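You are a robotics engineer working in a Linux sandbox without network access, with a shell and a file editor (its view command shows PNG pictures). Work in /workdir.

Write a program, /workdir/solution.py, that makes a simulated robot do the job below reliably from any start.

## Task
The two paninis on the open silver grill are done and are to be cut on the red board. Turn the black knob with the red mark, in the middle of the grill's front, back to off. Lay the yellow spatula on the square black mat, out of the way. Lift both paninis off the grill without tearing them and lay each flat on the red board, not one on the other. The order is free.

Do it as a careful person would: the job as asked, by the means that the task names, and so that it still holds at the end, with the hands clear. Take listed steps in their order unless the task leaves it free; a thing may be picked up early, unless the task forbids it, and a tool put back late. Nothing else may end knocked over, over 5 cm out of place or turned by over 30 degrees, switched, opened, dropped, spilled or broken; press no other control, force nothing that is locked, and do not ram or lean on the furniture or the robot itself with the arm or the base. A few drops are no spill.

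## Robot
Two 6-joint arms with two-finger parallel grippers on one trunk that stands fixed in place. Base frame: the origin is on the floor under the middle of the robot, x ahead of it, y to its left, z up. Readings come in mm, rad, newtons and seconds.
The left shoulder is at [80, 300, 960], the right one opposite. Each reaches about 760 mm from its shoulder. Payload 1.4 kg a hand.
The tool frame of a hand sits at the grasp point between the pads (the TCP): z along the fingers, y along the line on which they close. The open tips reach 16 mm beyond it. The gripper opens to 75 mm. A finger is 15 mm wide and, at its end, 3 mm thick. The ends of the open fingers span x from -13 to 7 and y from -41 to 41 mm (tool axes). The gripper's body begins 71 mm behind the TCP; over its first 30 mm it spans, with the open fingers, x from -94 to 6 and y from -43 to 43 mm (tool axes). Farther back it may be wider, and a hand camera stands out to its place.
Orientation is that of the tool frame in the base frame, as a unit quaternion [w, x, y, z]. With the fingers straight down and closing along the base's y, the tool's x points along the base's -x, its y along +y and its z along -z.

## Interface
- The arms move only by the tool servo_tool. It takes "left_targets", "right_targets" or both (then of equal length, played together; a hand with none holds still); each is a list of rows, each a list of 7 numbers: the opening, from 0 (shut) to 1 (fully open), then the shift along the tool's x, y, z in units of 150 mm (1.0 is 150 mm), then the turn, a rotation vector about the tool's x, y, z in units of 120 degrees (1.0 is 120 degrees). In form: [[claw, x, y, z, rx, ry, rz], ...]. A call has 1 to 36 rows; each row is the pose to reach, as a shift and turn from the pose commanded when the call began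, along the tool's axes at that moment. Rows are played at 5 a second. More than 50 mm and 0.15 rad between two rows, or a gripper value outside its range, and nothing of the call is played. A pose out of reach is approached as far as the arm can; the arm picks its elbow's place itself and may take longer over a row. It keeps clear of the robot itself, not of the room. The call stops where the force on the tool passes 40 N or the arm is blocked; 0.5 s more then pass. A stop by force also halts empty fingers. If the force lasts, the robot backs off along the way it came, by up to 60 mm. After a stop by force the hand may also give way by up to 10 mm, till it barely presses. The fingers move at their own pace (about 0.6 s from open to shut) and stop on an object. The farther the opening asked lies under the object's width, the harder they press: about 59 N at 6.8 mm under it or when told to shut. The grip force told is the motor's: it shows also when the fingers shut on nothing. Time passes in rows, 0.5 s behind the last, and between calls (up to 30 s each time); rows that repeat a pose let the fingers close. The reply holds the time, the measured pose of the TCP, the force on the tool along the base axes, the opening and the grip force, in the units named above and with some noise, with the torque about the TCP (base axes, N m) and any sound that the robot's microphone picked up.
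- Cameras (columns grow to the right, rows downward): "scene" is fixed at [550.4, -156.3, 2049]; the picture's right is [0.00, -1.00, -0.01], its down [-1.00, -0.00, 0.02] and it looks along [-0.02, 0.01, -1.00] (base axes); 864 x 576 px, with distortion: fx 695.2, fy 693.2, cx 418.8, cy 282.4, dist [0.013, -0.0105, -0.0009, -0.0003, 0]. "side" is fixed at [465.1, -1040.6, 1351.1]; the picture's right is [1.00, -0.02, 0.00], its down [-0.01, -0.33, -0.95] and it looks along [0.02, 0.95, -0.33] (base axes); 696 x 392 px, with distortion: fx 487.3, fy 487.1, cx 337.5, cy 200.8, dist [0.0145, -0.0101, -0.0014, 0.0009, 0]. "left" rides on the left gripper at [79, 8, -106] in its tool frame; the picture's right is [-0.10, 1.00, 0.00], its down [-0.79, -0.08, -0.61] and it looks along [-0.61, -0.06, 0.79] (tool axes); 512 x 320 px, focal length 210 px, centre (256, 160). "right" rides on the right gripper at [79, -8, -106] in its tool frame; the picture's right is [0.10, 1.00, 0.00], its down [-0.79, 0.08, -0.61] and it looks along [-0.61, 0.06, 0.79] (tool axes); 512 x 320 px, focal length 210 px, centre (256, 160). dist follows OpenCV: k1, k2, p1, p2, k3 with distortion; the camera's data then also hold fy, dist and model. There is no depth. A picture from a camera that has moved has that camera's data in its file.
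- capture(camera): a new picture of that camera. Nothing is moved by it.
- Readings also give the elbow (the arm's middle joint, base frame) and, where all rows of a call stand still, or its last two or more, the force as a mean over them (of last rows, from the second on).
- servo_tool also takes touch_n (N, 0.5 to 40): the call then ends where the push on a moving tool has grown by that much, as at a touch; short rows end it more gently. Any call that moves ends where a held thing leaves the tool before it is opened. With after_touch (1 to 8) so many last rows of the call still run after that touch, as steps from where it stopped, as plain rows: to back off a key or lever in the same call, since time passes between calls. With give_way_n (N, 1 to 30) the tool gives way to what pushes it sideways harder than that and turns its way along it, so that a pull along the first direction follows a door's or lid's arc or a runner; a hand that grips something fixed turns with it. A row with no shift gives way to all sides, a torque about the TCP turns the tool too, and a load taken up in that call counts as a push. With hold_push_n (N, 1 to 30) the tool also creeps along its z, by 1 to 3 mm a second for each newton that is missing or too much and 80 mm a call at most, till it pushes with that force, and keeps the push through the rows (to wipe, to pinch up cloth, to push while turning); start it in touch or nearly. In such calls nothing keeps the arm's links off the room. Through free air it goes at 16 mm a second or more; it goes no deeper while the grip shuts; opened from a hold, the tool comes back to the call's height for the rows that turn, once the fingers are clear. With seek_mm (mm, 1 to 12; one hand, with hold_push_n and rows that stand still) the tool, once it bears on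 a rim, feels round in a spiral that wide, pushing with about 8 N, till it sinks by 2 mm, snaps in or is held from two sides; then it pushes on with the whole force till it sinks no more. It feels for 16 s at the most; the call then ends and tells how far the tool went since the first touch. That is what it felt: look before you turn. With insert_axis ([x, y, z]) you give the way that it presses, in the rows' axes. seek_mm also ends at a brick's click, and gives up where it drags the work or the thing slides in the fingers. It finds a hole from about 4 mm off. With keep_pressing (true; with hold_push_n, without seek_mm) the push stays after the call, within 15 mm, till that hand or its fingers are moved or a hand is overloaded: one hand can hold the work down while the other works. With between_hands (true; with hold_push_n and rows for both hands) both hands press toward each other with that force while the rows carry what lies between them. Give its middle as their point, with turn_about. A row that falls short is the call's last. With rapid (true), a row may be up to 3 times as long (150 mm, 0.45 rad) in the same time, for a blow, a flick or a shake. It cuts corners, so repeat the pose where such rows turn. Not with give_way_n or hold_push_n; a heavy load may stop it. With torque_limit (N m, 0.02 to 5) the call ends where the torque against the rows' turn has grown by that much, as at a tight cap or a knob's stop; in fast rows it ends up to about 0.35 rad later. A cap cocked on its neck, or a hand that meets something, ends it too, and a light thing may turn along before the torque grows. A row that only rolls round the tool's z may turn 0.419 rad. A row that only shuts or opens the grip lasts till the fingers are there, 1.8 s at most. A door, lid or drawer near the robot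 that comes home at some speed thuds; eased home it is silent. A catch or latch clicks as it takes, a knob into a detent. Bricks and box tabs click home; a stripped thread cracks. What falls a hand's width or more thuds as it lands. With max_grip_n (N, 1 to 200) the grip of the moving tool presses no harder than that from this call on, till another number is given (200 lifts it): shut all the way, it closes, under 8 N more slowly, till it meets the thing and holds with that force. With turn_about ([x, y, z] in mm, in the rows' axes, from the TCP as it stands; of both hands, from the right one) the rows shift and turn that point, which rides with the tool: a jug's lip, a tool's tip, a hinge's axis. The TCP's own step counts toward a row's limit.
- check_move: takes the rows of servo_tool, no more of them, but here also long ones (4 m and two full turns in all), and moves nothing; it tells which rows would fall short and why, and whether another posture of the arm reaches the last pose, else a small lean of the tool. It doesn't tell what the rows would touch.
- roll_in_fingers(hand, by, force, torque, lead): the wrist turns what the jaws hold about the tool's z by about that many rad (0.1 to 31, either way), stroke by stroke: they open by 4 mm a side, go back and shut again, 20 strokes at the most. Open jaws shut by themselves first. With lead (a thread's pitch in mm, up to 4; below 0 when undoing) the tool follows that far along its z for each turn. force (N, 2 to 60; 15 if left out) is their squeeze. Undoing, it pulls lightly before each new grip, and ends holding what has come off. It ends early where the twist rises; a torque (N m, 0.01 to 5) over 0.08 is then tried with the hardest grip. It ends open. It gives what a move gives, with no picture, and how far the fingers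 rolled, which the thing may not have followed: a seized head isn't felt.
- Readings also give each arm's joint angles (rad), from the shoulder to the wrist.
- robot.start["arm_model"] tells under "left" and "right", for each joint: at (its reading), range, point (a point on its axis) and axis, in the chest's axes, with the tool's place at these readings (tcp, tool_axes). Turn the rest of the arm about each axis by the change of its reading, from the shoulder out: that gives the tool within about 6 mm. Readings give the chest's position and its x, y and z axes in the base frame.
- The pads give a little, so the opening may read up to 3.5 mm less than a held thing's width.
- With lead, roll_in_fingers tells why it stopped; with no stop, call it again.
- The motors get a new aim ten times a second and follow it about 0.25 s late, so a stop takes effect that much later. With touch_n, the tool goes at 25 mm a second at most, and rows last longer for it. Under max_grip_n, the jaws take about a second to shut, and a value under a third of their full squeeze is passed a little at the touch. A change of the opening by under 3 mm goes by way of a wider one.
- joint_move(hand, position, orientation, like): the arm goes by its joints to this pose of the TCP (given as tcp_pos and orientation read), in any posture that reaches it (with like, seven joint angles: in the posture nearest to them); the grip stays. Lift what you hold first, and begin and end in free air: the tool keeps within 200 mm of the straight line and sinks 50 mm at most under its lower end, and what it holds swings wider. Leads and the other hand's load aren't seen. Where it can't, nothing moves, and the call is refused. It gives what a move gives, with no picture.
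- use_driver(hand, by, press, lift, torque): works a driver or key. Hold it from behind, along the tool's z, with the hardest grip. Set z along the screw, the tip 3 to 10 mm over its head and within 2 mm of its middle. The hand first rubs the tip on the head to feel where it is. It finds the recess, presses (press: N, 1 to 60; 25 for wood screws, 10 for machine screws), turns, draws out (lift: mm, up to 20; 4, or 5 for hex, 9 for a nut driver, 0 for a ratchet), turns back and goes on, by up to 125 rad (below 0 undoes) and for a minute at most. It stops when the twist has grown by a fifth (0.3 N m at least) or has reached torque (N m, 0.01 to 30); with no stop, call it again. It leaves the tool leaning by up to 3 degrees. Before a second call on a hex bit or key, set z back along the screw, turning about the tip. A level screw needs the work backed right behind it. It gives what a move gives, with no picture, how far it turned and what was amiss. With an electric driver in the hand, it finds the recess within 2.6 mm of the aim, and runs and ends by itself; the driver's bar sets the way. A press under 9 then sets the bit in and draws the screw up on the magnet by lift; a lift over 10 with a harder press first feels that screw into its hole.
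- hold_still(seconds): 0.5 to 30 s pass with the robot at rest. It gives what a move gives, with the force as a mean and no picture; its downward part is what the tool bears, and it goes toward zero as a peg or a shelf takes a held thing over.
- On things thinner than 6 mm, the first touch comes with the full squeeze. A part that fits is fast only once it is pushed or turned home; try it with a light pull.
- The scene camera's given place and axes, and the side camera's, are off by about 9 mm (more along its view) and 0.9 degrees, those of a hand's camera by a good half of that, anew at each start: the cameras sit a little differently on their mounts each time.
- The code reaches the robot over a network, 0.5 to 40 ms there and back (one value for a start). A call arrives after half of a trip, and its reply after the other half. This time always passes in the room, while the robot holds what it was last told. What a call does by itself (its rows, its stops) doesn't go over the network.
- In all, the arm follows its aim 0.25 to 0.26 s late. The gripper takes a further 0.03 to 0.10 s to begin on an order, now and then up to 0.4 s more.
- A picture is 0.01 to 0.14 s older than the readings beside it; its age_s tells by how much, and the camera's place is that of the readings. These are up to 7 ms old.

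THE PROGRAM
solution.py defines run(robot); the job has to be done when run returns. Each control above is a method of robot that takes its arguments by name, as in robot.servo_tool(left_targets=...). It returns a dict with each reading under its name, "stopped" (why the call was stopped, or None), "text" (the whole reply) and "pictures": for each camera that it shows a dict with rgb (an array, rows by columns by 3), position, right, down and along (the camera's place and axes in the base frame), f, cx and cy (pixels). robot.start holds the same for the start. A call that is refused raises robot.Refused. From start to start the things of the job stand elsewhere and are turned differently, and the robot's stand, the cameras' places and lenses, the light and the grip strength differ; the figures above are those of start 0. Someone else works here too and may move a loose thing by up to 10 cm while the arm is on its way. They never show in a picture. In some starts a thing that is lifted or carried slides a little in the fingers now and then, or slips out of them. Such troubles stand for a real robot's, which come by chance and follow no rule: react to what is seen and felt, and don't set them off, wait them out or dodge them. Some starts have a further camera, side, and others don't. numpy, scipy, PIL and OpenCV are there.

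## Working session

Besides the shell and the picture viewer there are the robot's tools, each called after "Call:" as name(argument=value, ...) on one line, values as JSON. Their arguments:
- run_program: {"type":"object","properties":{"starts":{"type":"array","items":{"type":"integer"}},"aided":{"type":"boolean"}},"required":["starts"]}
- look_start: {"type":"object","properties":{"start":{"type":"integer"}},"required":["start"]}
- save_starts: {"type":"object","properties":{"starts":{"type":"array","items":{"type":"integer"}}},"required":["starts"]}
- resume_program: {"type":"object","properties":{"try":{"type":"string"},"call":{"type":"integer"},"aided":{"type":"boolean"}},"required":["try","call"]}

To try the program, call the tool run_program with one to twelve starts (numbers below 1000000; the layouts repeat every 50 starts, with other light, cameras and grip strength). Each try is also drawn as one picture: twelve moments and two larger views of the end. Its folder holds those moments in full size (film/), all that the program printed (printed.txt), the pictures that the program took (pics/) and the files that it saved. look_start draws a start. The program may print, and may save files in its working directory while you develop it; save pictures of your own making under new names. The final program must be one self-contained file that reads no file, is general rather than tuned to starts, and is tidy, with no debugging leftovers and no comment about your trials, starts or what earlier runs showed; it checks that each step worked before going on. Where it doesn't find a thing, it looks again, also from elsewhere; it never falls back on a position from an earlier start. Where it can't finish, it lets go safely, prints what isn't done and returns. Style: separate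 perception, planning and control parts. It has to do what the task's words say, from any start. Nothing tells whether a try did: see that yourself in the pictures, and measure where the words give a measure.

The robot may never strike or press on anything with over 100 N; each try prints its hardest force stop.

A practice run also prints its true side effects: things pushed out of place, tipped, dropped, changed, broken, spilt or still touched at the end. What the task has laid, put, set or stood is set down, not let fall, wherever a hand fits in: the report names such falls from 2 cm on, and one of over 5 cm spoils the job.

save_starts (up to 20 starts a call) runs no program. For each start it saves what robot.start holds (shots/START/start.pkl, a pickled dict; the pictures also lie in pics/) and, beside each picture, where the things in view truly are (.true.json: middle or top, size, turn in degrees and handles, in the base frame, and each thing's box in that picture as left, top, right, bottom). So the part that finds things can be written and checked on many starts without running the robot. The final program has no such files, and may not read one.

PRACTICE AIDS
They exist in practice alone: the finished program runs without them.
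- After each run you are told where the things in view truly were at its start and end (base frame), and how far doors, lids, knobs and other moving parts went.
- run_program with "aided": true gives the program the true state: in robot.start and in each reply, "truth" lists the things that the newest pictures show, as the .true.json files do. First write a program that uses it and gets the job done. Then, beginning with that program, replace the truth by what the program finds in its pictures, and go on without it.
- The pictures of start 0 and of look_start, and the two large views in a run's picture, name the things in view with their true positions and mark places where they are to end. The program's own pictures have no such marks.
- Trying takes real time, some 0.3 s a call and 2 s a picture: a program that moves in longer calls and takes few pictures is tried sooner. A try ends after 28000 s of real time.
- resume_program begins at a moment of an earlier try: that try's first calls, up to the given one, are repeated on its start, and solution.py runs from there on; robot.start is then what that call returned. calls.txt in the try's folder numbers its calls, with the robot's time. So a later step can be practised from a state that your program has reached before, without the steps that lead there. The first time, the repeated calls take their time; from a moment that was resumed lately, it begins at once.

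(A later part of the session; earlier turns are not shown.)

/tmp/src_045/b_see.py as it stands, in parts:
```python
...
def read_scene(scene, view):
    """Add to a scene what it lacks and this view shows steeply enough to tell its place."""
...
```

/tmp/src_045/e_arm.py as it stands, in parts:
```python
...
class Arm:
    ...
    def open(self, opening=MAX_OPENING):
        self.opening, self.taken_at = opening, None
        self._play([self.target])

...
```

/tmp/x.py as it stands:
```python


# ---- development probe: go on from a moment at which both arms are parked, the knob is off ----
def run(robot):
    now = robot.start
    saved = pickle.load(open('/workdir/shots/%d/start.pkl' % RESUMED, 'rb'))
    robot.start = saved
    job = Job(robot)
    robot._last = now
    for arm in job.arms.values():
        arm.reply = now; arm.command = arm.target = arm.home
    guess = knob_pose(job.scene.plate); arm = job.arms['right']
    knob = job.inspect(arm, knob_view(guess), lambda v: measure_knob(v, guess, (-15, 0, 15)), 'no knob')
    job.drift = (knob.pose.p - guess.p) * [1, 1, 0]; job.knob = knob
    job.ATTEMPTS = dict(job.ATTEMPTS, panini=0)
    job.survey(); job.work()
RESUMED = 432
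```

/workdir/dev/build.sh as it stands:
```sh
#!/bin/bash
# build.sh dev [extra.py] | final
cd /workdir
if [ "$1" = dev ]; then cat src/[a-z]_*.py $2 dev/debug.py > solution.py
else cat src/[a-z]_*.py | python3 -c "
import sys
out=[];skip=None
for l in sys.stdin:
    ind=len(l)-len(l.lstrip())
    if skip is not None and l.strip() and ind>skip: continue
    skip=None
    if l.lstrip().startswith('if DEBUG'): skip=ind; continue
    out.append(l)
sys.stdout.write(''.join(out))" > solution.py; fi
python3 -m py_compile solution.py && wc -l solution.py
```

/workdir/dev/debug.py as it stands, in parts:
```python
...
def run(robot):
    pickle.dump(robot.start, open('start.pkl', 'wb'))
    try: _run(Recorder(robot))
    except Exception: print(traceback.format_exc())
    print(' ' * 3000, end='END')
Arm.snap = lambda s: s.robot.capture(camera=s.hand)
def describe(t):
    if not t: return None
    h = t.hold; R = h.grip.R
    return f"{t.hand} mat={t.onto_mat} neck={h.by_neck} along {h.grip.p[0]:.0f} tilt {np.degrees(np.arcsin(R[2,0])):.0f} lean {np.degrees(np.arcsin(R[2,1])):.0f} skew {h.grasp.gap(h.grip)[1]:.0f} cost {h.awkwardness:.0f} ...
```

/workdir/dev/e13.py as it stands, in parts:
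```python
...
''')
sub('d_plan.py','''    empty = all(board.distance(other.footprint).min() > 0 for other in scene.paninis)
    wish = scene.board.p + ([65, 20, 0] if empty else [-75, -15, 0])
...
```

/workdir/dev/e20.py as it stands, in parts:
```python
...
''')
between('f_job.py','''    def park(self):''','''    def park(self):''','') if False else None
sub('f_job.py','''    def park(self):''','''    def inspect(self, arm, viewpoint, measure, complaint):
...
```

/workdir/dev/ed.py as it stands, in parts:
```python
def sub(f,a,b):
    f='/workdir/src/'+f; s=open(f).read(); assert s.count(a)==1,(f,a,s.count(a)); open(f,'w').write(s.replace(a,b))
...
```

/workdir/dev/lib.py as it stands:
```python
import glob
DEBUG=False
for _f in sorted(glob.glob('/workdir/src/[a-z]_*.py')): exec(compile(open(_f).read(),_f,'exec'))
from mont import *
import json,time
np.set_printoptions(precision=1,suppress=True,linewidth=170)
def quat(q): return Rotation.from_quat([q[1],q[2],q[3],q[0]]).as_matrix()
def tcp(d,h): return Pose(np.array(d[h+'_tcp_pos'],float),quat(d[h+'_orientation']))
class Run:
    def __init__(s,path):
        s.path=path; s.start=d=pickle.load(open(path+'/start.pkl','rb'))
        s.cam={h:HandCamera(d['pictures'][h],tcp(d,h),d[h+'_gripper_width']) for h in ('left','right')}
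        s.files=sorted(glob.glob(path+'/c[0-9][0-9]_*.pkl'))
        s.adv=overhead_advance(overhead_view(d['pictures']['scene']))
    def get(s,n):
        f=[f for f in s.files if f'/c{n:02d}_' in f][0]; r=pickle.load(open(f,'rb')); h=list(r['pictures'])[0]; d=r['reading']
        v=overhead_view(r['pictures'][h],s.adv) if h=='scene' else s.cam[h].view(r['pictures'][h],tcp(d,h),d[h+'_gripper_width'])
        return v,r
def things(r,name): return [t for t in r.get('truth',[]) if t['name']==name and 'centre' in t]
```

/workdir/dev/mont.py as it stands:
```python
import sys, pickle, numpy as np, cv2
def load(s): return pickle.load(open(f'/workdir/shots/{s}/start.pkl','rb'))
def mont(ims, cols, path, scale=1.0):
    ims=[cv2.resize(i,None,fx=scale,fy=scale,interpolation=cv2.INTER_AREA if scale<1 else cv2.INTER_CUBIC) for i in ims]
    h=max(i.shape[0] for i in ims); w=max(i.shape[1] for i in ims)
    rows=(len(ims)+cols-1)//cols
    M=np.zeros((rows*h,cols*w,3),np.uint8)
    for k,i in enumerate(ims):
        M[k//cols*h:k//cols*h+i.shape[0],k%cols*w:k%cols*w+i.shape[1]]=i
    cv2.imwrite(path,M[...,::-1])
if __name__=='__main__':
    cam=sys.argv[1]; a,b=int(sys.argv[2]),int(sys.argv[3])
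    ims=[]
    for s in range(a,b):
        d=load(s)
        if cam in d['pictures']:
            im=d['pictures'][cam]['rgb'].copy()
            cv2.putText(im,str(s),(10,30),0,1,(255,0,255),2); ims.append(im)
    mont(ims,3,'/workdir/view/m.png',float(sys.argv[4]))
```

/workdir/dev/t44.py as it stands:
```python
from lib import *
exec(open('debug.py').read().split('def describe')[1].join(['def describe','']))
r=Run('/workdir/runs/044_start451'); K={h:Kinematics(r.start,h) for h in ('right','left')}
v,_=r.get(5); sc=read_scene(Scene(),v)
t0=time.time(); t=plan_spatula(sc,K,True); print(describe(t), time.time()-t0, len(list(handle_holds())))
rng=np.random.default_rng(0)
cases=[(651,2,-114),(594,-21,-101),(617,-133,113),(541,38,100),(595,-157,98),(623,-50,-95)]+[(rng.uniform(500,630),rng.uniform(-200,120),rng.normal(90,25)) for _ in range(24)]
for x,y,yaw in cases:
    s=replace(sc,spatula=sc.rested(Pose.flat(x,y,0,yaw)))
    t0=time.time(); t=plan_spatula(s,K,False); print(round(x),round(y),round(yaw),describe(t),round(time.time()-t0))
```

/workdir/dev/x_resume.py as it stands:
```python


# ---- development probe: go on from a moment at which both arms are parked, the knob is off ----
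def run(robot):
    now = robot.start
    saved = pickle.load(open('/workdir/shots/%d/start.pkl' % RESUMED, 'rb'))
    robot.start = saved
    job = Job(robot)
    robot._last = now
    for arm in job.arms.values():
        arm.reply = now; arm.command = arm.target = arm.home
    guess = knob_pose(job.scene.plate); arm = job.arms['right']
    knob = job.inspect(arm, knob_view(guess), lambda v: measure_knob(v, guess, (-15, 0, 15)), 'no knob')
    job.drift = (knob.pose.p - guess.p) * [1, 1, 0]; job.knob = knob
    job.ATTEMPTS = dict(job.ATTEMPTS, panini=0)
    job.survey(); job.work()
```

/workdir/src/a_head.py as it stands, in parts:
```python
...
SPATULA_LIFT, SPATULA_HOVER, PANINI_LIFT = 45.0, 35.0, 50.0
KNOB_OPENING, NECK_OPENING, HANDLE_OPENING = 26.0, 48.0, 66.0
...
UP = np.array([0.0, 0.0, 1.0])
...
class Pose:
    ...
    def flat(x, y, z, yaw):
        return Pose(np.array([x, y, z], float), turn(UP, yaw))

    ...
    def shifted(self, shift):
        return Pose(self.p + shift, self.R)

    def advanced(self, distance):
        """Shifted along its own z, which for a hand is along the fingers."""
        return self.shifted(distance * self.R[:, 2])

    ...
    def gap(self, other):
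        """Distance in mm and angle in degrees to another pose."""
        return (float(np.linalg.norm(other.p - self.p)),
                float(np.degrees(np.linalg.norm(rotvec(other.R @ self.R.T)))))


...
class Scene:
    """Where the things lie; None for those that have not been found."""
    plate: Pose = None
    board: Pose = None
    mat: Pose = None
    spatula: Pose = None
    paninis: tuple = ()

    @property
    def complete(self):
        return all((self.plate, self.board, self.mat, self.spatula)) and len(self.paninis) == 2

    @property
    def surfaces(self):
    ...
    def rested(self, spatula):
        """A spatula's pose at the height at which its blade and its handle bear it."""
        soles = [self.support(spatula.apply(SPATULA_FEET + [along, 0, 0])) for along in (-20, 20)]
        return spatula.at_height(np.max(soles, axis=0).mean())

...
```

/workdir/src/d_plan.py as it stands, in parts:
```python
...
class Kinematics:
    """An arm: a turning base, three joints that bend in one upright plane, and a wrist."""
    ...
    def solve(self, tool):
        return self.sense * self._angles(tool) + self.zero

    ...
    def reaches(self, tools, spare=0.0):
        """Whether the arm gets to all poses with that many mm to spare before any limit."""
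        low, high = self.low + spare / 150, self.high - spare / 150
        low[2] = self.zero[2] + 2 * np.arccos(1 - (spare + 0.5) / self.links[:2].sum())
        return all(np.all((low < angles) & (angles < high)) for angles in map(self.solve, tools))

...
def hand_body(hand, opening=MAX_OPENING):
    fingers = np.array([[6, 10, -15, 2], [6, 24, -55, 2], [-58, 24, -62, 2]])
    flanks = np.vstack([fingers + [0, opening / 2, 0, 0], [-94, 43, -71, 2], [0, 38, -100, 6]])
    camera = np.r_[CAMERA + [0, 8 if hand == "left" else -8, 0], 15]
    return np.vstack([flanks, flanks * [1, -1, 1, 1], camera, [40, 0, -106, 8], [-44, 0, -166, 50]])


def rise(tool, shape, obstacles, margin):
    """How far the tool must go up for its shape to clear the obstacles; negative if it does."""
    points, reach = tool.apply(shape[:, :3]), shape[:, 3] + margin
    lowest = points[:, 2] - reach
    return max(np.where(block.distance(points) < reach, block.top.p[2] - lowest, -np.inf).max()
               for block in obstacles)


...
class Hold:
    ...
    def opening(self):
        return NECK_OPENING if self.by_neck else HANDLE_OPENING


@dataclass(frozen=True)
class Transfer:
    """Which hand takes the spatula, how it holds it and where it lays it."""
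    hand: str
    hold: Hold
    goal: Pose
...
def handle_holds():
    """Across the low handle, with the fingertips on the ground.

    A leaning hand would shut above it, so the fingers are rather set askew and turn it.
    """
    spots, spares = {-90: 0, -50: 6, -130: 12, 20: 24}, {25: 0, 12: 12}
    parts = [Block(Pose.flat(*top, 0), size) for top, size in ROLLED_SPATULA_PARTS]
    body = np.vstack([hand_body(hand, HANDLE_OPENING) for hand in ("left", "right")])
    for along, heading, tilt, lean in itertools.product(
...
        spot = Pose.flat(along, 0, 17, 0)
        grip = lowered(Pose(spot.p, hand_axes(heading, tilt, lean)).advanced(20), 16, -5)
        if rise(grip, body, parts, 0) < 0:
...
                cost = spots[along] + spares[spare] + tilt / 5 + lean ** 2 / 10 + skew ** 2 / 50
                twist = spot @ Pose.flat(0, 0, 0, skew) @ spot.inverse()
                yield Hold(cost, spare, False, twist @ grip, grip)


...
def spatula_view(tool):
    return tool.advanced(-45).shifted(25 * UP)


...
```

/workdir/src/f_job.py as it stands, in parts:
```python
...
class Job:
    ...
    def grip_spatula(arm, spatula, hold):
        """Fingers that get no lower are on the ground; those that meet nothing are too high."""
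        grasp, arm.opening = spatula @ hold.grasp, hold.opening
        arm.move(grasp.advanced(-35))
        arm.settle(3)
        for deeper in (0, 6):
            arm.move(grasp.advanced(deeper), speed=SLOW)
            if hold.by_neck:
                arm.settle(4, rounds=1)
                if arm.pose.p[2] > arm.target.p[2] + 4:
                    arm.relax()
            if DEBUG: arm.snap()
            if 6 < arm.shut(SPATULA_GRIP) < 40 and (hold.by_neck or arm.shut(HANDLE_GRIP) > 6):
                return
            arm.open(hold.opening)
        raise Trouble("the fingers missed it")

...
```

```bash
cd /workdir/dev; cat > t45.py <<'E'
from lib import *
r=Run('/workdir/runs/044_start451'); K={h:Kinematics(r.start,h) for h in ('right','left')}
v,_=r.get(5); sc=read_scene(Scene(),v)
print(np.degrees(K['right'].low),np.degrees(K['right'].high),K['right'].links,K['right'].wrist)
for c in [(617,-133,113),(628,19,96)]:
  s=replace(sc,spatula=sc.rested(Pose.flat(c[0],c[1],0,c[2]))); obs=replace(s,spatula=None).obstacles
  n=0
  for h in sorted(handle_holds(),key=lambda h:h.awkwardness):
    if h.spare>12: continue
    tool=s.spatula@h.grasp
    for hand in K:
        if K[hand].reaches([tool],12):
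            way=[spatula_view(tool), tool.shifted(SPATULA_LIFT * UP), tool.advanced(-35), tool]
            R=h.grip.R; n+=1
            if n<14: print(c,hand,f"along {h.grip.p[0]:.0f} tilt {np.degrees(np.arcsin(R[2,0])):.0f} lean {np.degrees(np.arcsin(R[2,1])):.0f} skew {h.grasp.gap(h.grip)[1]:.0f} cost {h.awkwardness:.0f}",[int(K[hand].reaches([w],12)) for w in way],round(rise(tool,hand_body(hand,66),obs,6.4)),np.degrees(K[hand].solve(tool)))
  print(n)
E
python3 t45.py
```

```text
[-148.  -88.    2.  -88.    2. -118.] [173. 118. 175.  88. 178. 118.] [264.  252.2  74.1] [ -44.    -0.  -166.2]
(617, -133, 113) right along -44 tilt -44 lean -10 skew 45 cost 78 [0, 0, 1, 1] -1 [  6.1  55.1  41.8  50.7  55.5 -55.8]
(617, -133, 113) right along -44 tilt -42 lean -20 skew 30 cost 85 [0, 0, 1, 1] 5 [  5.1  53.4  46.1  50.4  50.2 -75.1]
(617, -133, 113) right along 22 tilt -28 lean -20 skew 30 cost 100 [0, 0, 1, 1] 1 [ 17.   50.5  47.4  51.9  70.4 -66. ]
(617, -133, 113) right along -84 tilt -42 lean -20 skew 45 cost 102 [1, 1, 1, 1] 52 [  3.   49.2  55.   37.9  57.4 -61.8]
(617, -133, 113) right along -90 tilt 0 lean -30 skew 0 cost 102 [1, 0, 1, 1] 4 [  10.5   49.7   51.5   49.4   83.8 -100.9]
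(617, -133, 113) right along -48 tilt -28 lean -20 skew 45 cost 104 [0, 0, 1, 1] 1 [ 11.3  52.5  44.   50.7  75.2 -57.7]
(617, -133, 113) right along -91 tilt -13 lean 30 skew 0 cost 105 [1, 0, 1, 1] 5 [ 5.6 51.5 47.5 48.3 95.9 74.9]
(617, -133, 113) right along -90 tilt 0 lean -30 skew 15 cost 106 [0, 0, 1, 1] 4 [ 12.9  53.3  45.   51.8  92.5 -85.7]
(617, -133, 113) right along -90 tilt 0 lean 30 skew 15 cost 106 [0, 0, 1, 1] 4 [ 3.2 53.3 45.1 51.7 87.6 85.9]
(617, -133, 113) right along -44 tilt -42 lean -20 skew 45 cost 108 [1, 1, 1, 1] 5 [  7.3  44.8  63.1  32.1  60.1 -58. ]
(617, -133, 113) right along -50 tilt 0 lean -30 skew 0 cost 108 [1, 1, 1, 1] 4 [ 15.   47.2  56.1  47.   86.  -97. ]
(617, -133, 113) right along -50 tilt 0 lean 30 skew 0 cost 108 [0, 0, 1, 1] 4 [ 5.4 54.9 41.8 54.4 81.3 74.6]
(617, -133, 113) right along -89 tilt -13 lean -30 skew 15 cost 110 [1, 0, 1, 1] 5 [  8.2  51.4  47.3  51.3  75.1 -89.9]
170
(628, 19, 96) right along -84 tilt -42 lean -20 skew 15 cost 66 [1, 0, 1, 1] 11 [ 16.9  57.6  40.8  43.2  58.  -61. ]
(628, 19, 96) right along -84 tilt -44 lean -10 skew 45 cost 72 [1, 0, 1, 1] 4 [ 19.8  55.1  45.1  35.9  74.8 -29.3]
(628, 19, 96) right along -124 tilt -42 lean -20 skew 15 cost 78 [1, 0, 1, 1] 11 [ 12.7  55.9  43.6  44.3  55.4 -65. ]
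(628, 19, 96) right along -84 tilt -42 lean -20 skew 30 cost 79 [1, 1, 1, 1] 11 [ 19.3  51.2  54.   30.   69.6 -46.5]
(628, 19, 96) right along -124 tilt -44 lean -10 skew 45 cost 84 [1, 0, 1, 1] 4 [ 15.6  52.3  50.1  34.6  71.9 -32.4]
(628, 19, 96) right along -44 tilt -42 lean -20 skew 30 cost 85 [1, 0, 1, 1] 0 [ 23.5  54.6  47.8  31.7  72.5 -43.5]
(628, 19, 96) right along -124 tilt -42 lean -20 skew 30 cost 91 [1, 1, 1, 1] 11 [ 15.   49.   57.7  29.7  66.6 -49.8]
(628, 19, 96) right along -84 tilt -42 lean -20 skew 45 cost 102 [1, 1, 1, 1] 11 [ 22.   49.4  57.9  24.8  82.4 -34. ]
(628, 19, 96) right along -44 tilt -42 lean -20 skew 45 cost 108 [1, 0, 1, 1] 0 [ 26.1  53.5  50.5  27.8  85.5 -31.3]
(628, 19, 96) right along -87 tilt -26 lean -30 skew 0 cost 108 [1, 0, 1, 1] 14 [ 19.6  55.9  42.4  46.1  67.4 -77.3]
(628, 19, 96) right along -84 tilt -38 lean -30 skew 0 cost 111 [1, 0, 1, 1] 18 [ 15.4  55.4  47.1  40.3  50.2 -79.4]
(628, 19, 96) right along -87 tilt -26 lean -30 skew 15 cost 112 [1, 0, 1, 1] 14 [ 22.2  53.   48.4  38.6  78.2 -62.8]
(628, 19, 96) right along -124 tilt -42 lean -20 skew 45 cost 114 [1, 1, 1, 1] 11 [ 17.7  46.6  62.7  23.3  79.3 -36.9]
127
```

```bash
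cd /workdir/dev; python3 - <<'E'
from ed import *
sub('d_plan.py','.advanced(20), 16, -5)','.advanced(20), HANDLE_OPENING, 0)')
sub('d_plan.py','''        return NECK_OPENING if self.by_neck else HANDLE_OPENING
''','''        return NECK_OPENING if self.by_neck else HANDLE_OPENING

    @property
    def press(self):
        """How far to aim beyond the grasp, so that the lower finger shuts along the ground."""
        _, lean, steepness = np.abs(self.grasp.R[2])
        return 0.0 if self.by_neck else (5 + 0.4 * HANDLE_OPENING * lean) / steepness
''')
sub('f_job.py','grasp.advanced(deeper)','grasp.advanced(hold.press + deeper)')
E
timeout 570 python3 t44.py
```

```text
right mat=True neck=False along -88 tilt -45 lean 0 skew 15 cost 14 0.8067898750305176 3598
651 2 -114 left mat=False neck=False along -64 tilt -38 lean 30 skew 45 cost 158 2
594 -21 -101 left mat=True neck=False along -99 tilt -42 lean 20 skew 15 cost 66 1
617 -133 113 right mat=False neck=False along -121 tilt -42 lean 20 skew 15 cost 78 1
541 38 100 right mat=True neck=False along -93 tilt -44 lean -10 skew 15 cost 36 0
595 -157 98 right mat=False neck=False along -127 tilt -44 lean 10 skew 30 cost 61 1
623 -50 -95 left mat=False neck=False along -99 tilt -42 lean 20 skew 30 cost 79 1
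583 -114 106 right mat=True neck=False along -53 tilt -44 lean -10 skew 30 cost 55 1
502 60 99 right mat=True neck=False along -93 tilt -44 lean -10 skew 15 cost 24 0
579 33 72 right mat=True neck=False along -88 tilt -45 lean 0 skew 15 cost 14 0
622 61 91 right mat=False neck=False along -139 tilt -42 lean -20 skew 15 cost 78 1
611 -189 59 right mat=True neck=False along -88 tilt -45 lean 0 skew 30 cost 27 0
523 76 82 right mat=True neck=False along -88 tilt -45 lean 0 skew 0 cost 9 0
539 -65 87 right mat=True neck=False along -88 tilt -45 lean 0 skew 15 cost 14 0
516 15 99 right mat=True neck=False along -93 tilt -44 lean -10 skew 15 cost 24 0
580 -77 71 right mat=True neck=False along -88 tilt -45 lean 0 skew 0 cost 9 0
628 19 96 right mat=False neck=False along -99 tilt -42 lean -20 skew 30 cost 79 1
589 -76 86 right mat=True neck=False along -93 tilt -44 lean -10 skew 15 cost 24 0
594 -32 99 right mat=True neck=False along -93 tilt -44 lean -10 skew 30 cost 49 1
563 85 110 left mat=True neck=False along 23 tilt -29 lean 10 skew 15 cost 44 1
547 -17 128 right mat=False neck=False along -127 tilt -44 lean 10 skew 30 cost 61 1
577 -92 97 right mat=True neck=False along -88 tilt -45 lean 0 skew 30 cost 39 0
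616 -127 139 right mat=False neck=False along -41 tilt -26 lean 30 skew 0 cost 114 1
511 66 99 right mat=True neck=False along -93 tilt -44 lean -10 skew 15 cost 24 0
531 80 106 right mat=True neck=False along -93 tilt -44 lean -10 skew 30 cost 37 0
544 -152 101 right mat=False neck=False along -53 tilt -29 lean -10 skew 15 cost 38 1
604 -126 73 right mat=True neck=False along -48 tilt -45 lean 0 skew 15 cost 20 0
553 -136 133 right mat=False neck=False along 23 tilt -29 lean 10 skew 15 cost 44 1
575 -104 84 right mat=True neck=False along -48 tilt -45 lean 0 skew 15 cost 20 0
526 101 106 left mat=True neck=False along -47 tilt -29 lean 10 skew 0 cost 34 0
514 1 107 right mat=True neck=False along -93 tilt -44 lean -10 skew 15 cost 24 0
```

```bash
cd /workdir; cat > dev/mkres.py <<'E'
import sys,re
# mkres.py run... : resume points = first capture after the drop's parking
tab={}
for run in sys.argv[1:]:
    L=open(f'/workdir/runs/{run}/printed.txt').read().split('\n')
    i=[k for k,l in enumerate(L) if l.startswith('spatula: ')][0]
    j=[k for k in range(i,len(L)) if L[k].startswith('SCENE')][0]
    t=float([l for l in L[:j] if re.match(r'\d+\.\d ',l)][-1].split()[0])
    C=[l.split() for l in open(f'/workdir/runs/{run}/calls.txt')]
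    c=[c for c in C if c[3]!='capture' and abs(float(c[1])-t)<0.16][-1]
    tab[float(c[1])]=f'/workdir/runs/{run}/start.pkl'; print(run,c)
tab[57.9]='/workdir/shots/432/start.pkl'
s=open('/workdir/dev/x_resume.py').read().replace("'/workdir/shots/%d/start.pkl' % RESUMED","RESUMED[min(RESUMED, key=lambda t: abs(t - now['time']))]")
open('/tmp/x.py','w').write(s+f'RESUMED = {tab}\n')
E
python3 dev/mkres.py 045_start463 045_start466 045_start468 045_start461 044_start451; sed -i "s/job.knob = knob/job.knob = replace(knob, angle=0, lit=False)/" /tmp/x.py dev/x_resume.py; sed -i "s/    print(' ' \* 3000, end='END')/    print(' ' * 3000, end='')/" dev/debug.py; dev/build.sh dev /tmp/x.py
```

```text
045_start463 ['21', '46.7', 's', 'servo_tool']
045_start466 ['22', '45.4', 's', 'servo_tool']
045_start468 ['18', '31.9', 's', 'joint_move']
045_start461 ['20', '44.4', 's', 'servo_tool']
044_start451 ['19', '39.7', 's', 'servo_tool']
1675 solution.py
```

```bash
cd /workdir; ls; ls dev src; cat /tmp/x.py; cat dev/build.sh; wc -l src/*
```

```text
__pycache__
dev
pics
runs
shots
solution.py
src
start0
view
dev:
arm0.py
build.sh
debug.py
e1.py
e10.py
e11.py
e12.py
e13.py
e14.py
e2.py
e20.py
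e3.py
e4.py
e5.py
e6.py
e7.py
e8.py
e9.py
ed.py
ends.py
ends2.py
f.sh
geo.py
hp.py
kin.py
lib.py
mk.sh
mkres.py
mont.py
p.py
r.py
s.py
t1.py
t10.py
t11.py
t12.py
t13.py
t14.py
t15.py
t16.py
t17.py
t18.py
t19.py
t2.py
t20.py
t21.py
t22.py
t23.py
t24.py
t25.py
t26.py
t27.py
t28.py
t29.py
t3.py
t30.py
t31.py
t32.py
t33.py
t34.py
t35.py
t36.py
t37.py
t38.py
t39.py
t4.py
t40.py
t41.py
t42.py
t43.py
t44.py
t45.py
t5.py
t6.py
t7.py
t8.py
t9.py
tab.py
v.py
w.py
x_drop.py
x_grip.py
x_hold.py
x_look.py
x_probe.py
x_resume.py
x_roll.py
z.py

src:
a_head.py
b_see.py
c_hand.py
d_plan.py
e_arm.py
f_job.py


# ---- development probe: go on from a moment at which both arms are parked, the knob is off ----
def run(robot):
    now = robot.start
    saved = pickle.load(open(RESUMED[min(RESUMED, key=lambda t: abs(t - now['time']))], 'rb'))
    robot.start = saved
    job = Job(robot)
    robot._last = now
    for arm in job.arms.values():
        arm.reply = now; arm.command = arm.target = arm.home
    guess = knob_pose(job.scene.plate); arm = job.arms['right']
    knob = job.inspect(arm, knob_view(guess), lambda v: measure_knob(v, guess, (-15, 0, 15)), 'no knob')
    job.drift = (knob.pose.p - guess.p) * [1, 1, 0]; job.knob = replace(knob, angle=0, lit=False)
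    job.ATTEMPTS = dict(job.ATTEMPTS, panini=0)
    job.survey(); job.work()
RESUMED = {46.7: '/workdir/runs/045_start463/start.pkl', 45.4: '/workdir/runs/045_start466/start.pkl', 31.9: '/workdir/runs/045_start468/start.pkl', 44.4: '/workdir/runs/045_start461/start.pkl', 39.7: '/workdir/runs/044_start451/start.pkl', 57.9: '/workdir/shots/432/start.pkl'}
#!/bin/bash
# build.sh dev [extra.py] | final
cd /workdir
if [ "$1" = dev ]; then cat src/[a-z]_*.py $2 dev/debug.py > solution.py
else cat src/[a-z]_*.py | python3 -c "
import sys
out=[];skip=None
for l in sys.stdin:
    ind=len(l)-len(l.lstrip())
    if skip is not None and l.strip() and ind>skip: continue
    skip=None
    if l.lstrip().startswith('if DEBUG'): skip=ind; continue
    out.append(l)
sys.stdout.write(''.join(out))" > solution.py; fi
python3 -m py_compile solution.py && wc -l solution.py
  243 src/a_head.py
  329 src/b_see.py
  145 src/c_hand.py
  418 src/d_plan.py
  174 src/e_arm.py
  300 src/f_job.py
 1609 total
```

```bash
cd /workdir; cat src/d_plan.py
```

```text
# ======================================================================================
# Planning: reach, room and routes
# ======================================================================================

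class Kinematics:
    """An arm: a turning base, three joints that bend in one upright plane, and a wrist."""

    JOINTS = [0, 1, 3, 4, 5, 6]

    def __init__(self, start, hand):
        model = start["arm_model"][hand]
        chest = Pose(np.array(start["chest position"]), np.array(start["chest axes"]).T)
        self.rest = np.array(model["at"])[self.JOINTS]
        self.low, self.high = np.array(model["range"])[self.JOINTS].T
        self.points = chest.apply(model["point"])[self.JOINTS]
        self.axes = unit(np.array(model["axis"])[self.JOINTS]) @ chest.R.T
        tool_axes = rot(rotvec(np.array(model["tool_axes"]).T))
        self.tool = chest @ Pose(np.array(model["tcp"]), tool_axes)
        base, shoulder, elbow, forearm, bend, roll = self.points
        self.base = base
        self.shoulder = np.array([np.linalg.norm((shoulder - base)[:2]), shoulder[2]])
        self.wrist = np.r_[self.tool.local(roll)[:2], self.tool.local(bend)[2]]
        corners = [shoulder, elbow, forearm, self.tool.apply(self.wrist)]
        self.links = np.linalg.norm(np.diff(corners, axis=0), axis=1)
        self.sense = np.sign(self._angles(self.forward(self.rest + 0.01)) - self._angles(self.tool))
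        self.zero = self.rest - self.sense * self._angles(self.tool)

    def _angles(self, tool):
        upper, fore, last = self.links
        fingers = tool.R[:, 2]
        x, y, z = tool.apply(self.wrist) - self.base * [1, 1, 0]
        out, side = unit(np.array([[x, y, 0], [-y, x, 0]]))
        pitch = np.pi - np.arctan2(fingers @ out, -fingers[2])
        ahead = np.hypot(x, y) - last * np.sin(pitch) - self.shoulder[0]
        up = z - last * np.cos(pitch) - self.shoulder[1]
        cosine = (ahead ** 2 + up ** 2 - upper ** 2 - fore ** 2) / (2 * upper * fore)
        bend = np.arccos(np.clip(cosine, -1, 1))
        lean = np.arctan2(ahead, up) - np.arctan2(fore * np.sin(bend), upper + fore * np.cos(bend))
        pin = (out * np.cos(pitch) - UP * np.sin(pitch)) @ tool.R
        return np.array([np.arctan2(y, x), lean, bend, pitch - lean - bend,
                         np.arccos(np.clip(fingers @ side, -1, 1)), np.arctan2(-pin[1], pin[0])])

    def solve(self, tool):
        return self.sense * self._angles(tool) + self.zero

    def forward(self, angles):
        tool = self.tool
        for point, axis, change in reversed(list(zip(self.points, self.axes, angles - self.rest))):
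            R = rot(axis * change)
            tool = Pose(point - R @ point, R) @ tool
        return tool

    def reaches(self, tools, spare=0.0):
        """Whether the arm gets to all poses with that many mm to spare before any limit."""
        low, high = self.low + spare / 150, self.high - spare / 150
        low[2] = self.zero[2] + 2 * np.arccos(1 - (spare + 0.5) / self.links[:2].sum())
        return all(np.all((low < angles) & (angles < high)) for angles in map(self.solve, tools))

    def drawn_in(self, tool, spare):
        """The pose itself or, if that stretches the arm too far, one nearer to the shoulder."""
        inward = unit((self.base - tool.p) * [1, 1, 0])
        poses = (tool.shifted(step * inward) for step in range(0, 90, 3))
        return next((pose for pose in poses if self.reaches([pose], spare)), tool)


def hand_axes(heading, tilt, lean=0.0):
    """Fingers down, tilted toward a heading and leant to its left; they close across it."""
    return (turn(UP, heading) @ turn([1, 0, 0], lean) @ turn([0, -1, 0], tilt)
            @ np.diag([-1.0, 1.0, -1.0]))


def finger_tips(opening):
    """Shapes are spheres in tool axes: x, y, z and radius."""
    return np.array([[x, side * opening / 2, z, 2] for x, _, z in FINGER[1:3] for side in (1, -1)])


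def hand_body(hand, opening=MAX_OPENING):
    fingers = np.array([[6, 10, -15, 2], [6, 24, -55, 2], [-58, 24, -62, 2]])
    flanks = np.vstack([fingers + [0, opening / 2, 0, 0], [-94, 43, -71, 2], [0, 38, -100, 6]])
    camera = np.r_[CAMERA + [0, 8 if hand == "left" else -8, 0], 15]
    return np.vstack([flanks, flanks * [1, -1, 1, 1], camera, [40, 0, -106, 8], [-44, 0, -166, 50]])


def rise(tool, shape, obstacles, margin):
    """How far the tool must go up for its shape to clear the obstacles; negative if it does."""
    points, reach = tool.apply(shape[:, :3]), shape[:, 3] + margin
    lowest = points[:, 2] - reach
    return max(np.where(block.distance(points) < reach, block.top.p[2] - lowest, -np.inf).max()
               for block in obstacles)


def plan_route(kinematics, start, goal, shape, obstacles, margin, first_margin):
    """The joints' straight way between two poses, raised just enough to pass over everything.

    The margin grows from the first one, so that the hand leaves a neighbour without climbing it.
    """
    first, last = kinematics.solve(start), kinematics.solve(goal)
    count = 3 + int(np.abs(last - first).max() / 0.02)
    way = [kinematics.forward(angles) for angles in np.linspace(first, last, count)]
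    places = np.array([tool.p for tool in way])
    travelled = np.r_[0, np.cumsum(np.linalg.norm(np.diff(places[:, :2], axis=0), axis=1) + 2)]
    margins = np.minimum(margin, first_margin + 0.3 * travelled)
    rises = [max(rise(tool, shape, obstacles, room), 0) for tool, room in zip(way, margins)]
    heights = (places[:, 2] + rises - 1.2 * np.abs(travelled[:, None] - travelled)).max(axis=1)
    route = [kinematics.drawn_in(tool.at_height(z), 10) for tool, z in zip(way, heights)]
    raised = [tool for tool, extra in zip(route, heights - places[:, 2]) if extra > 1]
    return route + [goal] if kinematics.reaches(raised, 4) else None


def home_pose(hand):
    """Beside the robot, clear of the counter and of the overhead camera's view of it."""
    side = 1 if hand == "left" else -1
    return Pose(np.array([270.0, side * 500.0, 1060.0]), hand_axes(side * 20, 15))


# Raised poses, rolled so that the hand's camera looks down on each third of the counter.
LOOKOUTS = [(hand, Pose(np.array([x, y, 1190.0]), hand_axes(0, 42) @ turn(UP, roll)))
            for hand, x, y, roll in (("right", 460, -460, 130), ("right", 390, -220, -125),
                                     ("left", 390, 230, 125))]


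# ======================================================================================
# Planning: the knob
# ======================================================================================

def knob_view(knob):
    """A tool pose from which the camera looks along the knob's axis."""
    return Pose(knob.apply([-80, 0, 0]), knob.R @ hand_axes(0, 50))


def knob_grasp(knob, angle, standoff=0.0):
    """The pads on both flanks of the bar, which stands at that angle from off."""
    R = knob.R @ turn([1, 0, 0], angle) @ hand_axes(0, 90 - KNOB_SLANT)
    return Pose(knob.apply([-KNOB_TIP_GAP - standoff, 0, 0]) - R @ [-2, 0, 14], R)


# ======================================================================================
# Planning: the spatula
# ======================================================================================

@dataclass(frozen=True)
class Hold:
    """A way to take the spatula, with the tool's poses in the spatula's frame."""
    awkwardness: float
    spare: float            # the reach that the arm must have left
    by_neck: bool
    grasp: Pose             # before the fingers shut
    grip: Pose              # once they have turned it square to their pads

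    @property
    def opening(self):
        return NECK_OPENING if self.by_neck else HANDLE_OPENING

    @property
    def press(self):
        """How far to aim beyond the grasp, so that the lower finger shuts along the ground."""
        _, lean, steepness = np.abs(self.grasp.R[2])
        return 0.0 if self.by_neck else (5 + 0.4 * HANDLE_OPENING * lean) / steepness


@dataclass(frozen=True)
class Transfer:
    """Which hand takes the spatula, how it holds it and where it lays it."""
    hand: str
    hold: Hold
    goal: Pose
    onto_mat: bool = True


def lowered(tool, opening, floor):
    """The tool, drawn back along its fingers if their tips would be under that height."""
    lowest = tool.apply(finger_tips(opening)[:, :3])[:, 2].min()
    return tool.advanced(min(lowest - floor, 0) / -tool.R[2, 2])


def neck_holds():
    """Across the arched neck of a spatula that is face up, with the fingertips off the ground."""
    tilts, spares = {0: 0, 15: 4.5, 30: 9, 45: 40}, {40: 0, 28: 8.4, 16: 16.8, 8: 40}
    for heading, tilt, lean, spare in itertools.product((0, 180), tilts, range(-42, 43, 7), spares):
        R = hand_axes(heading, tilt, lean)
        grip = lowered(Pose(SPATULA_NECK - R @ [-2, 0, 5], R).advanced(6), NECK_OPENING, 1)
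        yield Hold(tilts[tilt] + abs(lean) + spares[spare], spare, True, grip, grip)


def handle_holds():
    """Across the low handle, with the fingertips on the ground.

    A leaning hand would shut above it, so the fingers are rather set askew and turn it.
    """
    spots, spares = {-90: 0, -50: 6, -130: 12, 20: 24}, {25: 0, 12: 12}
    parts = [Block(Pose.flat(*top, 0), size) for top, size in ROLLED_SPATULA_PARTS]
    body = np.vstack([hand_body(hand, HANDLE_OPENING) for hand in ("left", "right")])
    for along, heading, tilt, lean in itertools.product(
            spots, (0, 180), (0, 15, 30, 45), range(-40, 41, 10)):
        spot = Pose.flat(along, 0, 17, 0)
        grip = lowered(Pose(spot.p, hand_axes(heading, tilt, lean)).advanced(20), HANDLE_OPENING, 0)
        if rise(grip, body, parts, 0) < 0:
            for skew, spare in itertools.product(range(-45, 46, 15), spares):
                cost = spots[along] + spares[spare] + tilt / 5 + lean ** 2 / 10 + skew ** 2 / 50
                twist = spot @ Pose.flat(0, 0, 0, skew) @ spot.inverse()
                yield Hold(cost, spare, False, twist @ grip, grip)


def spatula_load(grip):
    """The shape of the held spatula, for planning its route."""
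    return np.insert(grip.local(SPATULA_PROFILE[::2] * [1, 0, 0]), 3, 5, axis=1)


def spatula_view(tool):
    return tool.advanced(-45).shifted(25 * UP)


def spatula_margin(spatula, mat):
    """How far the spatula's outline stays inside the mat."""
    return -Block(mat, MAT_SIZE).distance(spatula.apply(SPATULA_OUTLINE)).max()


def mat_places(scene):
    """Along a diagonal, where the whole spatula fits; those clear of the counter's edge first."""
    places = [scene.rested(scene.mat @ Pose.flat(0, 0, 0, corner + skew) @ Pose.flat(-12, 0, 0, 0))
              for skew, corner in itertools.product((0, 8, -8), (45, 135, 225, 315))]
    return sorted(places, key=lambda place: COUNTER.distance(place.apply(SPATULA_FEET)).max() > 0)


def relay_places(scene):
    """Places between the shoulders where one hand can leave the spatula for the other."""
    def free(place):
        outline = place.apply(SPATULA_OUTLINE)
        touched = place.apply([*SPATULA_FEET, SPATULA_NECK])
        return (COUNTER.distance(outline).max() < -5
                and all(np.abs(block.distance(touched)).min() > 25 for block in scene.surfaces)
                and all(panini.block.distance(outline).min() > 30 for panini in scene.paninis))

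    spots = sorted(itertools.product(range(420, 541, 30), range(-60, 121, 30)),
                   key=lambda spot: np.hypot(spot[0] - 480, spot[1] - 20))
    places = (Pose.flat(x, y, 0, yaw) for x, y in spots for yaw in range(0, 360, 20))
    return [scene.rested(place) for place in places if free(place)]


def spatula_transfers(scene, arms, holds, start, goals):
    """Every way in which one of the arms can bring the spatula from a start to a goal."""
    obstacles = replace(scene, spatula=None).obstacles

    def possible(hand, hold, tool):
        way = [spatula_view(tool), tool.shifted(SPATULA_LIFT * UP), tool.advanced(-35), tool]
        body = hand_body(hand, hold.opening)
        return (arms[hand].reaches(way, hold.spare)
                and all(rise(pose, body, obstacles, 4 + hold.spare / 5) < 0 for pose in way))

    for hold, hand in itertools.product(holds, arms):
        if possible(hand, hold, start @ hold.grasp):
            for goal in goals:
                if possible(hand, hold, goal @ hold.grip):
                    yield Transfer(hand, hold, goal)


def plan_transfer(scene, arms, holds):
    """Straight to the mat if one hand reaches both; else to where the other hand can take over."""
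    goals, holds = mat_places(scene), sorted(holds, key=lambda hold: hold.awkwardness)

    def direct(limit):
        easy = [hold for hold in holds if hold.awkwardness <= limit]
        yield from spatula_transfers(scene, arms, easy, scene.spatula, goals)

    def relayed(limit):
        easy = [hold for hold in holds if hold.awkwardness <= limit]
        for transfer in spatula_transfers(scene, arms, easy, scene.spatula, relay_places(scene)):
            other = {hand: arms[hand] for hand in arms if hand != transfer.hand}
            if any(spatula_transfers(scene, other, easy, transfer.goal, goals)):
                yield replace(transfer, onto_mat=False)

    ways = direct(42), relayed(30), relayed(42), direct(70), relayed(70), relayed(np.inf)
    return next(itertools.chain(*ways), None)


def plan_spatula(scene, arms, face_up):
    """By its neck if that stands off the ground and can be reached; else by its handle."""
    transfer = plan_transfer(scene, arms, neck_holds()) if face_up else None
    return transfer or plan_transfer(scene, arms, handle_holds())


def plan_laying(scene, kinematics, transfer):
    """The tool pose that lays the held spatula down, on the mat as it lies now."""
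    goals = [transfer.goal]
    if transfer.onto_mat and spatula_margin(transfer.goal, scene.mat) < 0:
        goals = mat_places(scene) + relay_places(scene)
    for tool in (goal @ transfer.hold.grip for goal in goals):
        if kinematics.reaches([tool.shifted(SPATULA_HOVER * UP)], 5):
            return tool
    return None


# ======================================================================================
# Planning: the paninis
# ======================================================================================

@dataclass(frozen=True)
class Pinch:
    """A hold on one end of a panini, which is wider in the middle than the gripper opens."""
    hand: str
    heading: float          # from the panini's length axis
    tilt: float
    offset: float           # to the left, so that both fingers pass the blunt end

    @property
    def end(self):
        """Where the fingers meet the panini, in its frame."""
        return Pose.flat(0, 0, 0, self.heading).apply([-55, self.offset, 10])

    def tool(self, panini, short):
        """With the TCP that far short of the middle and the fingertips just off the ground."""
        R = hand_axes(0, self.tilt)
        place = np.array([-short, self.offset, PINCH_TIP_GAP - (R @ FINGER[2])[2]])
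        return panini @ Pose.flat(0, 0, 0, self.heading) @ Pose(place, R)

    def view(self, panini):
        """In front of the panini, with the camera no lower than its top."""
        tool = self.tool(panini, 90)
        return tool.shifted(max(25, panini.p[2] + PANINI_THICKNESS - tool.apply(CAMERA)[2]) * UP)

    @property
    def load(self):
        """The shape of the held panini, whose far end droops."""
        tool = self.tool(Pose.flat(0, 0, 0, -self.heading), PINCH_SEAT)
        centres = tool.local([[-45, 0, 18], [5, 24, 0], [5, -24, 0], [50, 0, -16]])
        return np.insert(centres, 3, 20, axis=1)


def lifted(tool):
    """Where a panini is taken from a grasp: up, and a little toward the robot."""
    return tool.shifted(PANINI_LIFT * UP - 15 * unit(tool.R[:, 2] * [1, 1, 0]))


def retreat(tool):
    """The open hand's way off a panini that it has laid down."""
    back = -unit(tool.R[:, 2] * [1, 1, 0])
    return [tool.shifted(15 * UP + 25 * back), tool.shifted(65 * UP + 40 * back)]


def end_offset(panini, heading):
    """How far the middle of the near end lies to the left, looking along a heading."""
    ahead, left, _ = (resample(panini.outline, 200) @ turn(UP, heading)).T
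    end = left[ahead < ahead.min() + 16]
    return float(end.min() + end.max()) / 2


def plan_pinch(scene, arms, panini):
    """The straightest hold with the most reach to spare for which the hand has room."""
    def awkwardness(option):
        skew, tilt, spare = option
        return 0.07 * skew ** 2 + abs(tilt - 46) - 2.5 * spare

    obstacles = scene.without(panini).obstacles
    options = itertools.product(range(-30, 31, 5), range(20, 76, 5), (12, 8, 4))
    for skew, tilt, spare in sorted(options, key=awkwardness):
        for heading, hand in itertools.product((skew, 180 + skew), arms):
            pinch = Pinch(hand, heading, tilt, end_offset(panini, heading))
            grasp, body = pinch.tool(panini.pose, PINCH_PUSH), hand_body(hand)
            way = [pinch.view(panini.pose), pinch.tool(panini.pose, 75), grasp]
            if (arms[hand].reaches(way + [lifted(grasp)], spare)
                    and all(rise(tool, body, obstacles, 2 + 0.6 * spare) < 0 for tool in way)):
                return pinch
    return None


def panini_margin(panini, scene):
    """How far a panini stays inside the board and away from the other things on it."""
    footprint = panini.footprint
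    others = [block for block in scene.without(panini).obstacles if block.top.p[2] > BOARD_Z]
    return min([-Block(scene.board, BOARD_SIZE).distance(footprint).max()]
               + [block.distance(footprint).min() - ELBOW_ROOM for block in others])


def unserved(scene):
    """The paninis that do not yet lie free on the board, nearest first."""
    return sorted((panini for panini in scene.paninis if panini_margin(panini, scene) < -3),
                  key=lambda panini: panini.pose.gap(scene.board)[0])


def plan_serving(scene, kinematics, panini, pinch):
    """The tool pose that lays the held panini on a free part of the board.

    The first takes the far half, so that the second is not carried over it.
    """
    obstacles, board = scene.obstacles, Block(scene.board, BOARD_SIZE)
    first = any(board.distance(other.footprint).min() > 0 for other in scene.paninis)
    wish = scene.board.p + ([65, 20, 0] if first else [-75, -15, 0])

    def cost(place):
        margin = panini_margin(replace(panini, pose=place), scene)
        awkwardness = np.linalg.norm(place.p - wish) + abs(wrap(place.yaw + pinch.heading + 30))
        return 0.1 * awkwardness - min(margin, 40) if margin > 8 else np.inf

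    spots = list(itertools.product(range(-130, 131, 10), range(-70, 71, 10), [0]))[::2]
    places = [Pose.flat(*spot, heading - pinch.heading)
              for spot in scene.board.apply(spots) for heading in range(-90, 91, 15)]
    tilts = sorted(range(25, 61, 5), key=lambda tilt: abs(tilt - pinch.tilt - 1))[:5]
    for price, place in sorted(zip(map(cost, places), places), key=lambda pair: pair[0]):
        if price == np.inf:
            break
        for tool in (replace(pinch, tilt=tilt).tool(place, PINCH_SEAT) for tilt in tilts):
            if (kinematics.reaches([tool, tool.shifted(60 * UP)], 15)
                    and kinematics.reaches(retreat(tool), 8)
                    and rise(tool, hand_body(pinch.hand), obstacles, 12) < 0):
                return tool
    return None


def plan_panini(scene, arms):
    """The next panini to take and the pinch for it, provided that there is a place for it."""
    choices = [arms] + [{hand: arms[hand]} for hand in arms]
    for panini, hands in itertools.product(unserved(scene), choices):
        pinch = plan_pinch(scene, hands, panini)
        if pinch and plan_serving(scene.without(panini), arms[pinch.hand], panini, pinch):
            return panini, pinch
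    return None
```

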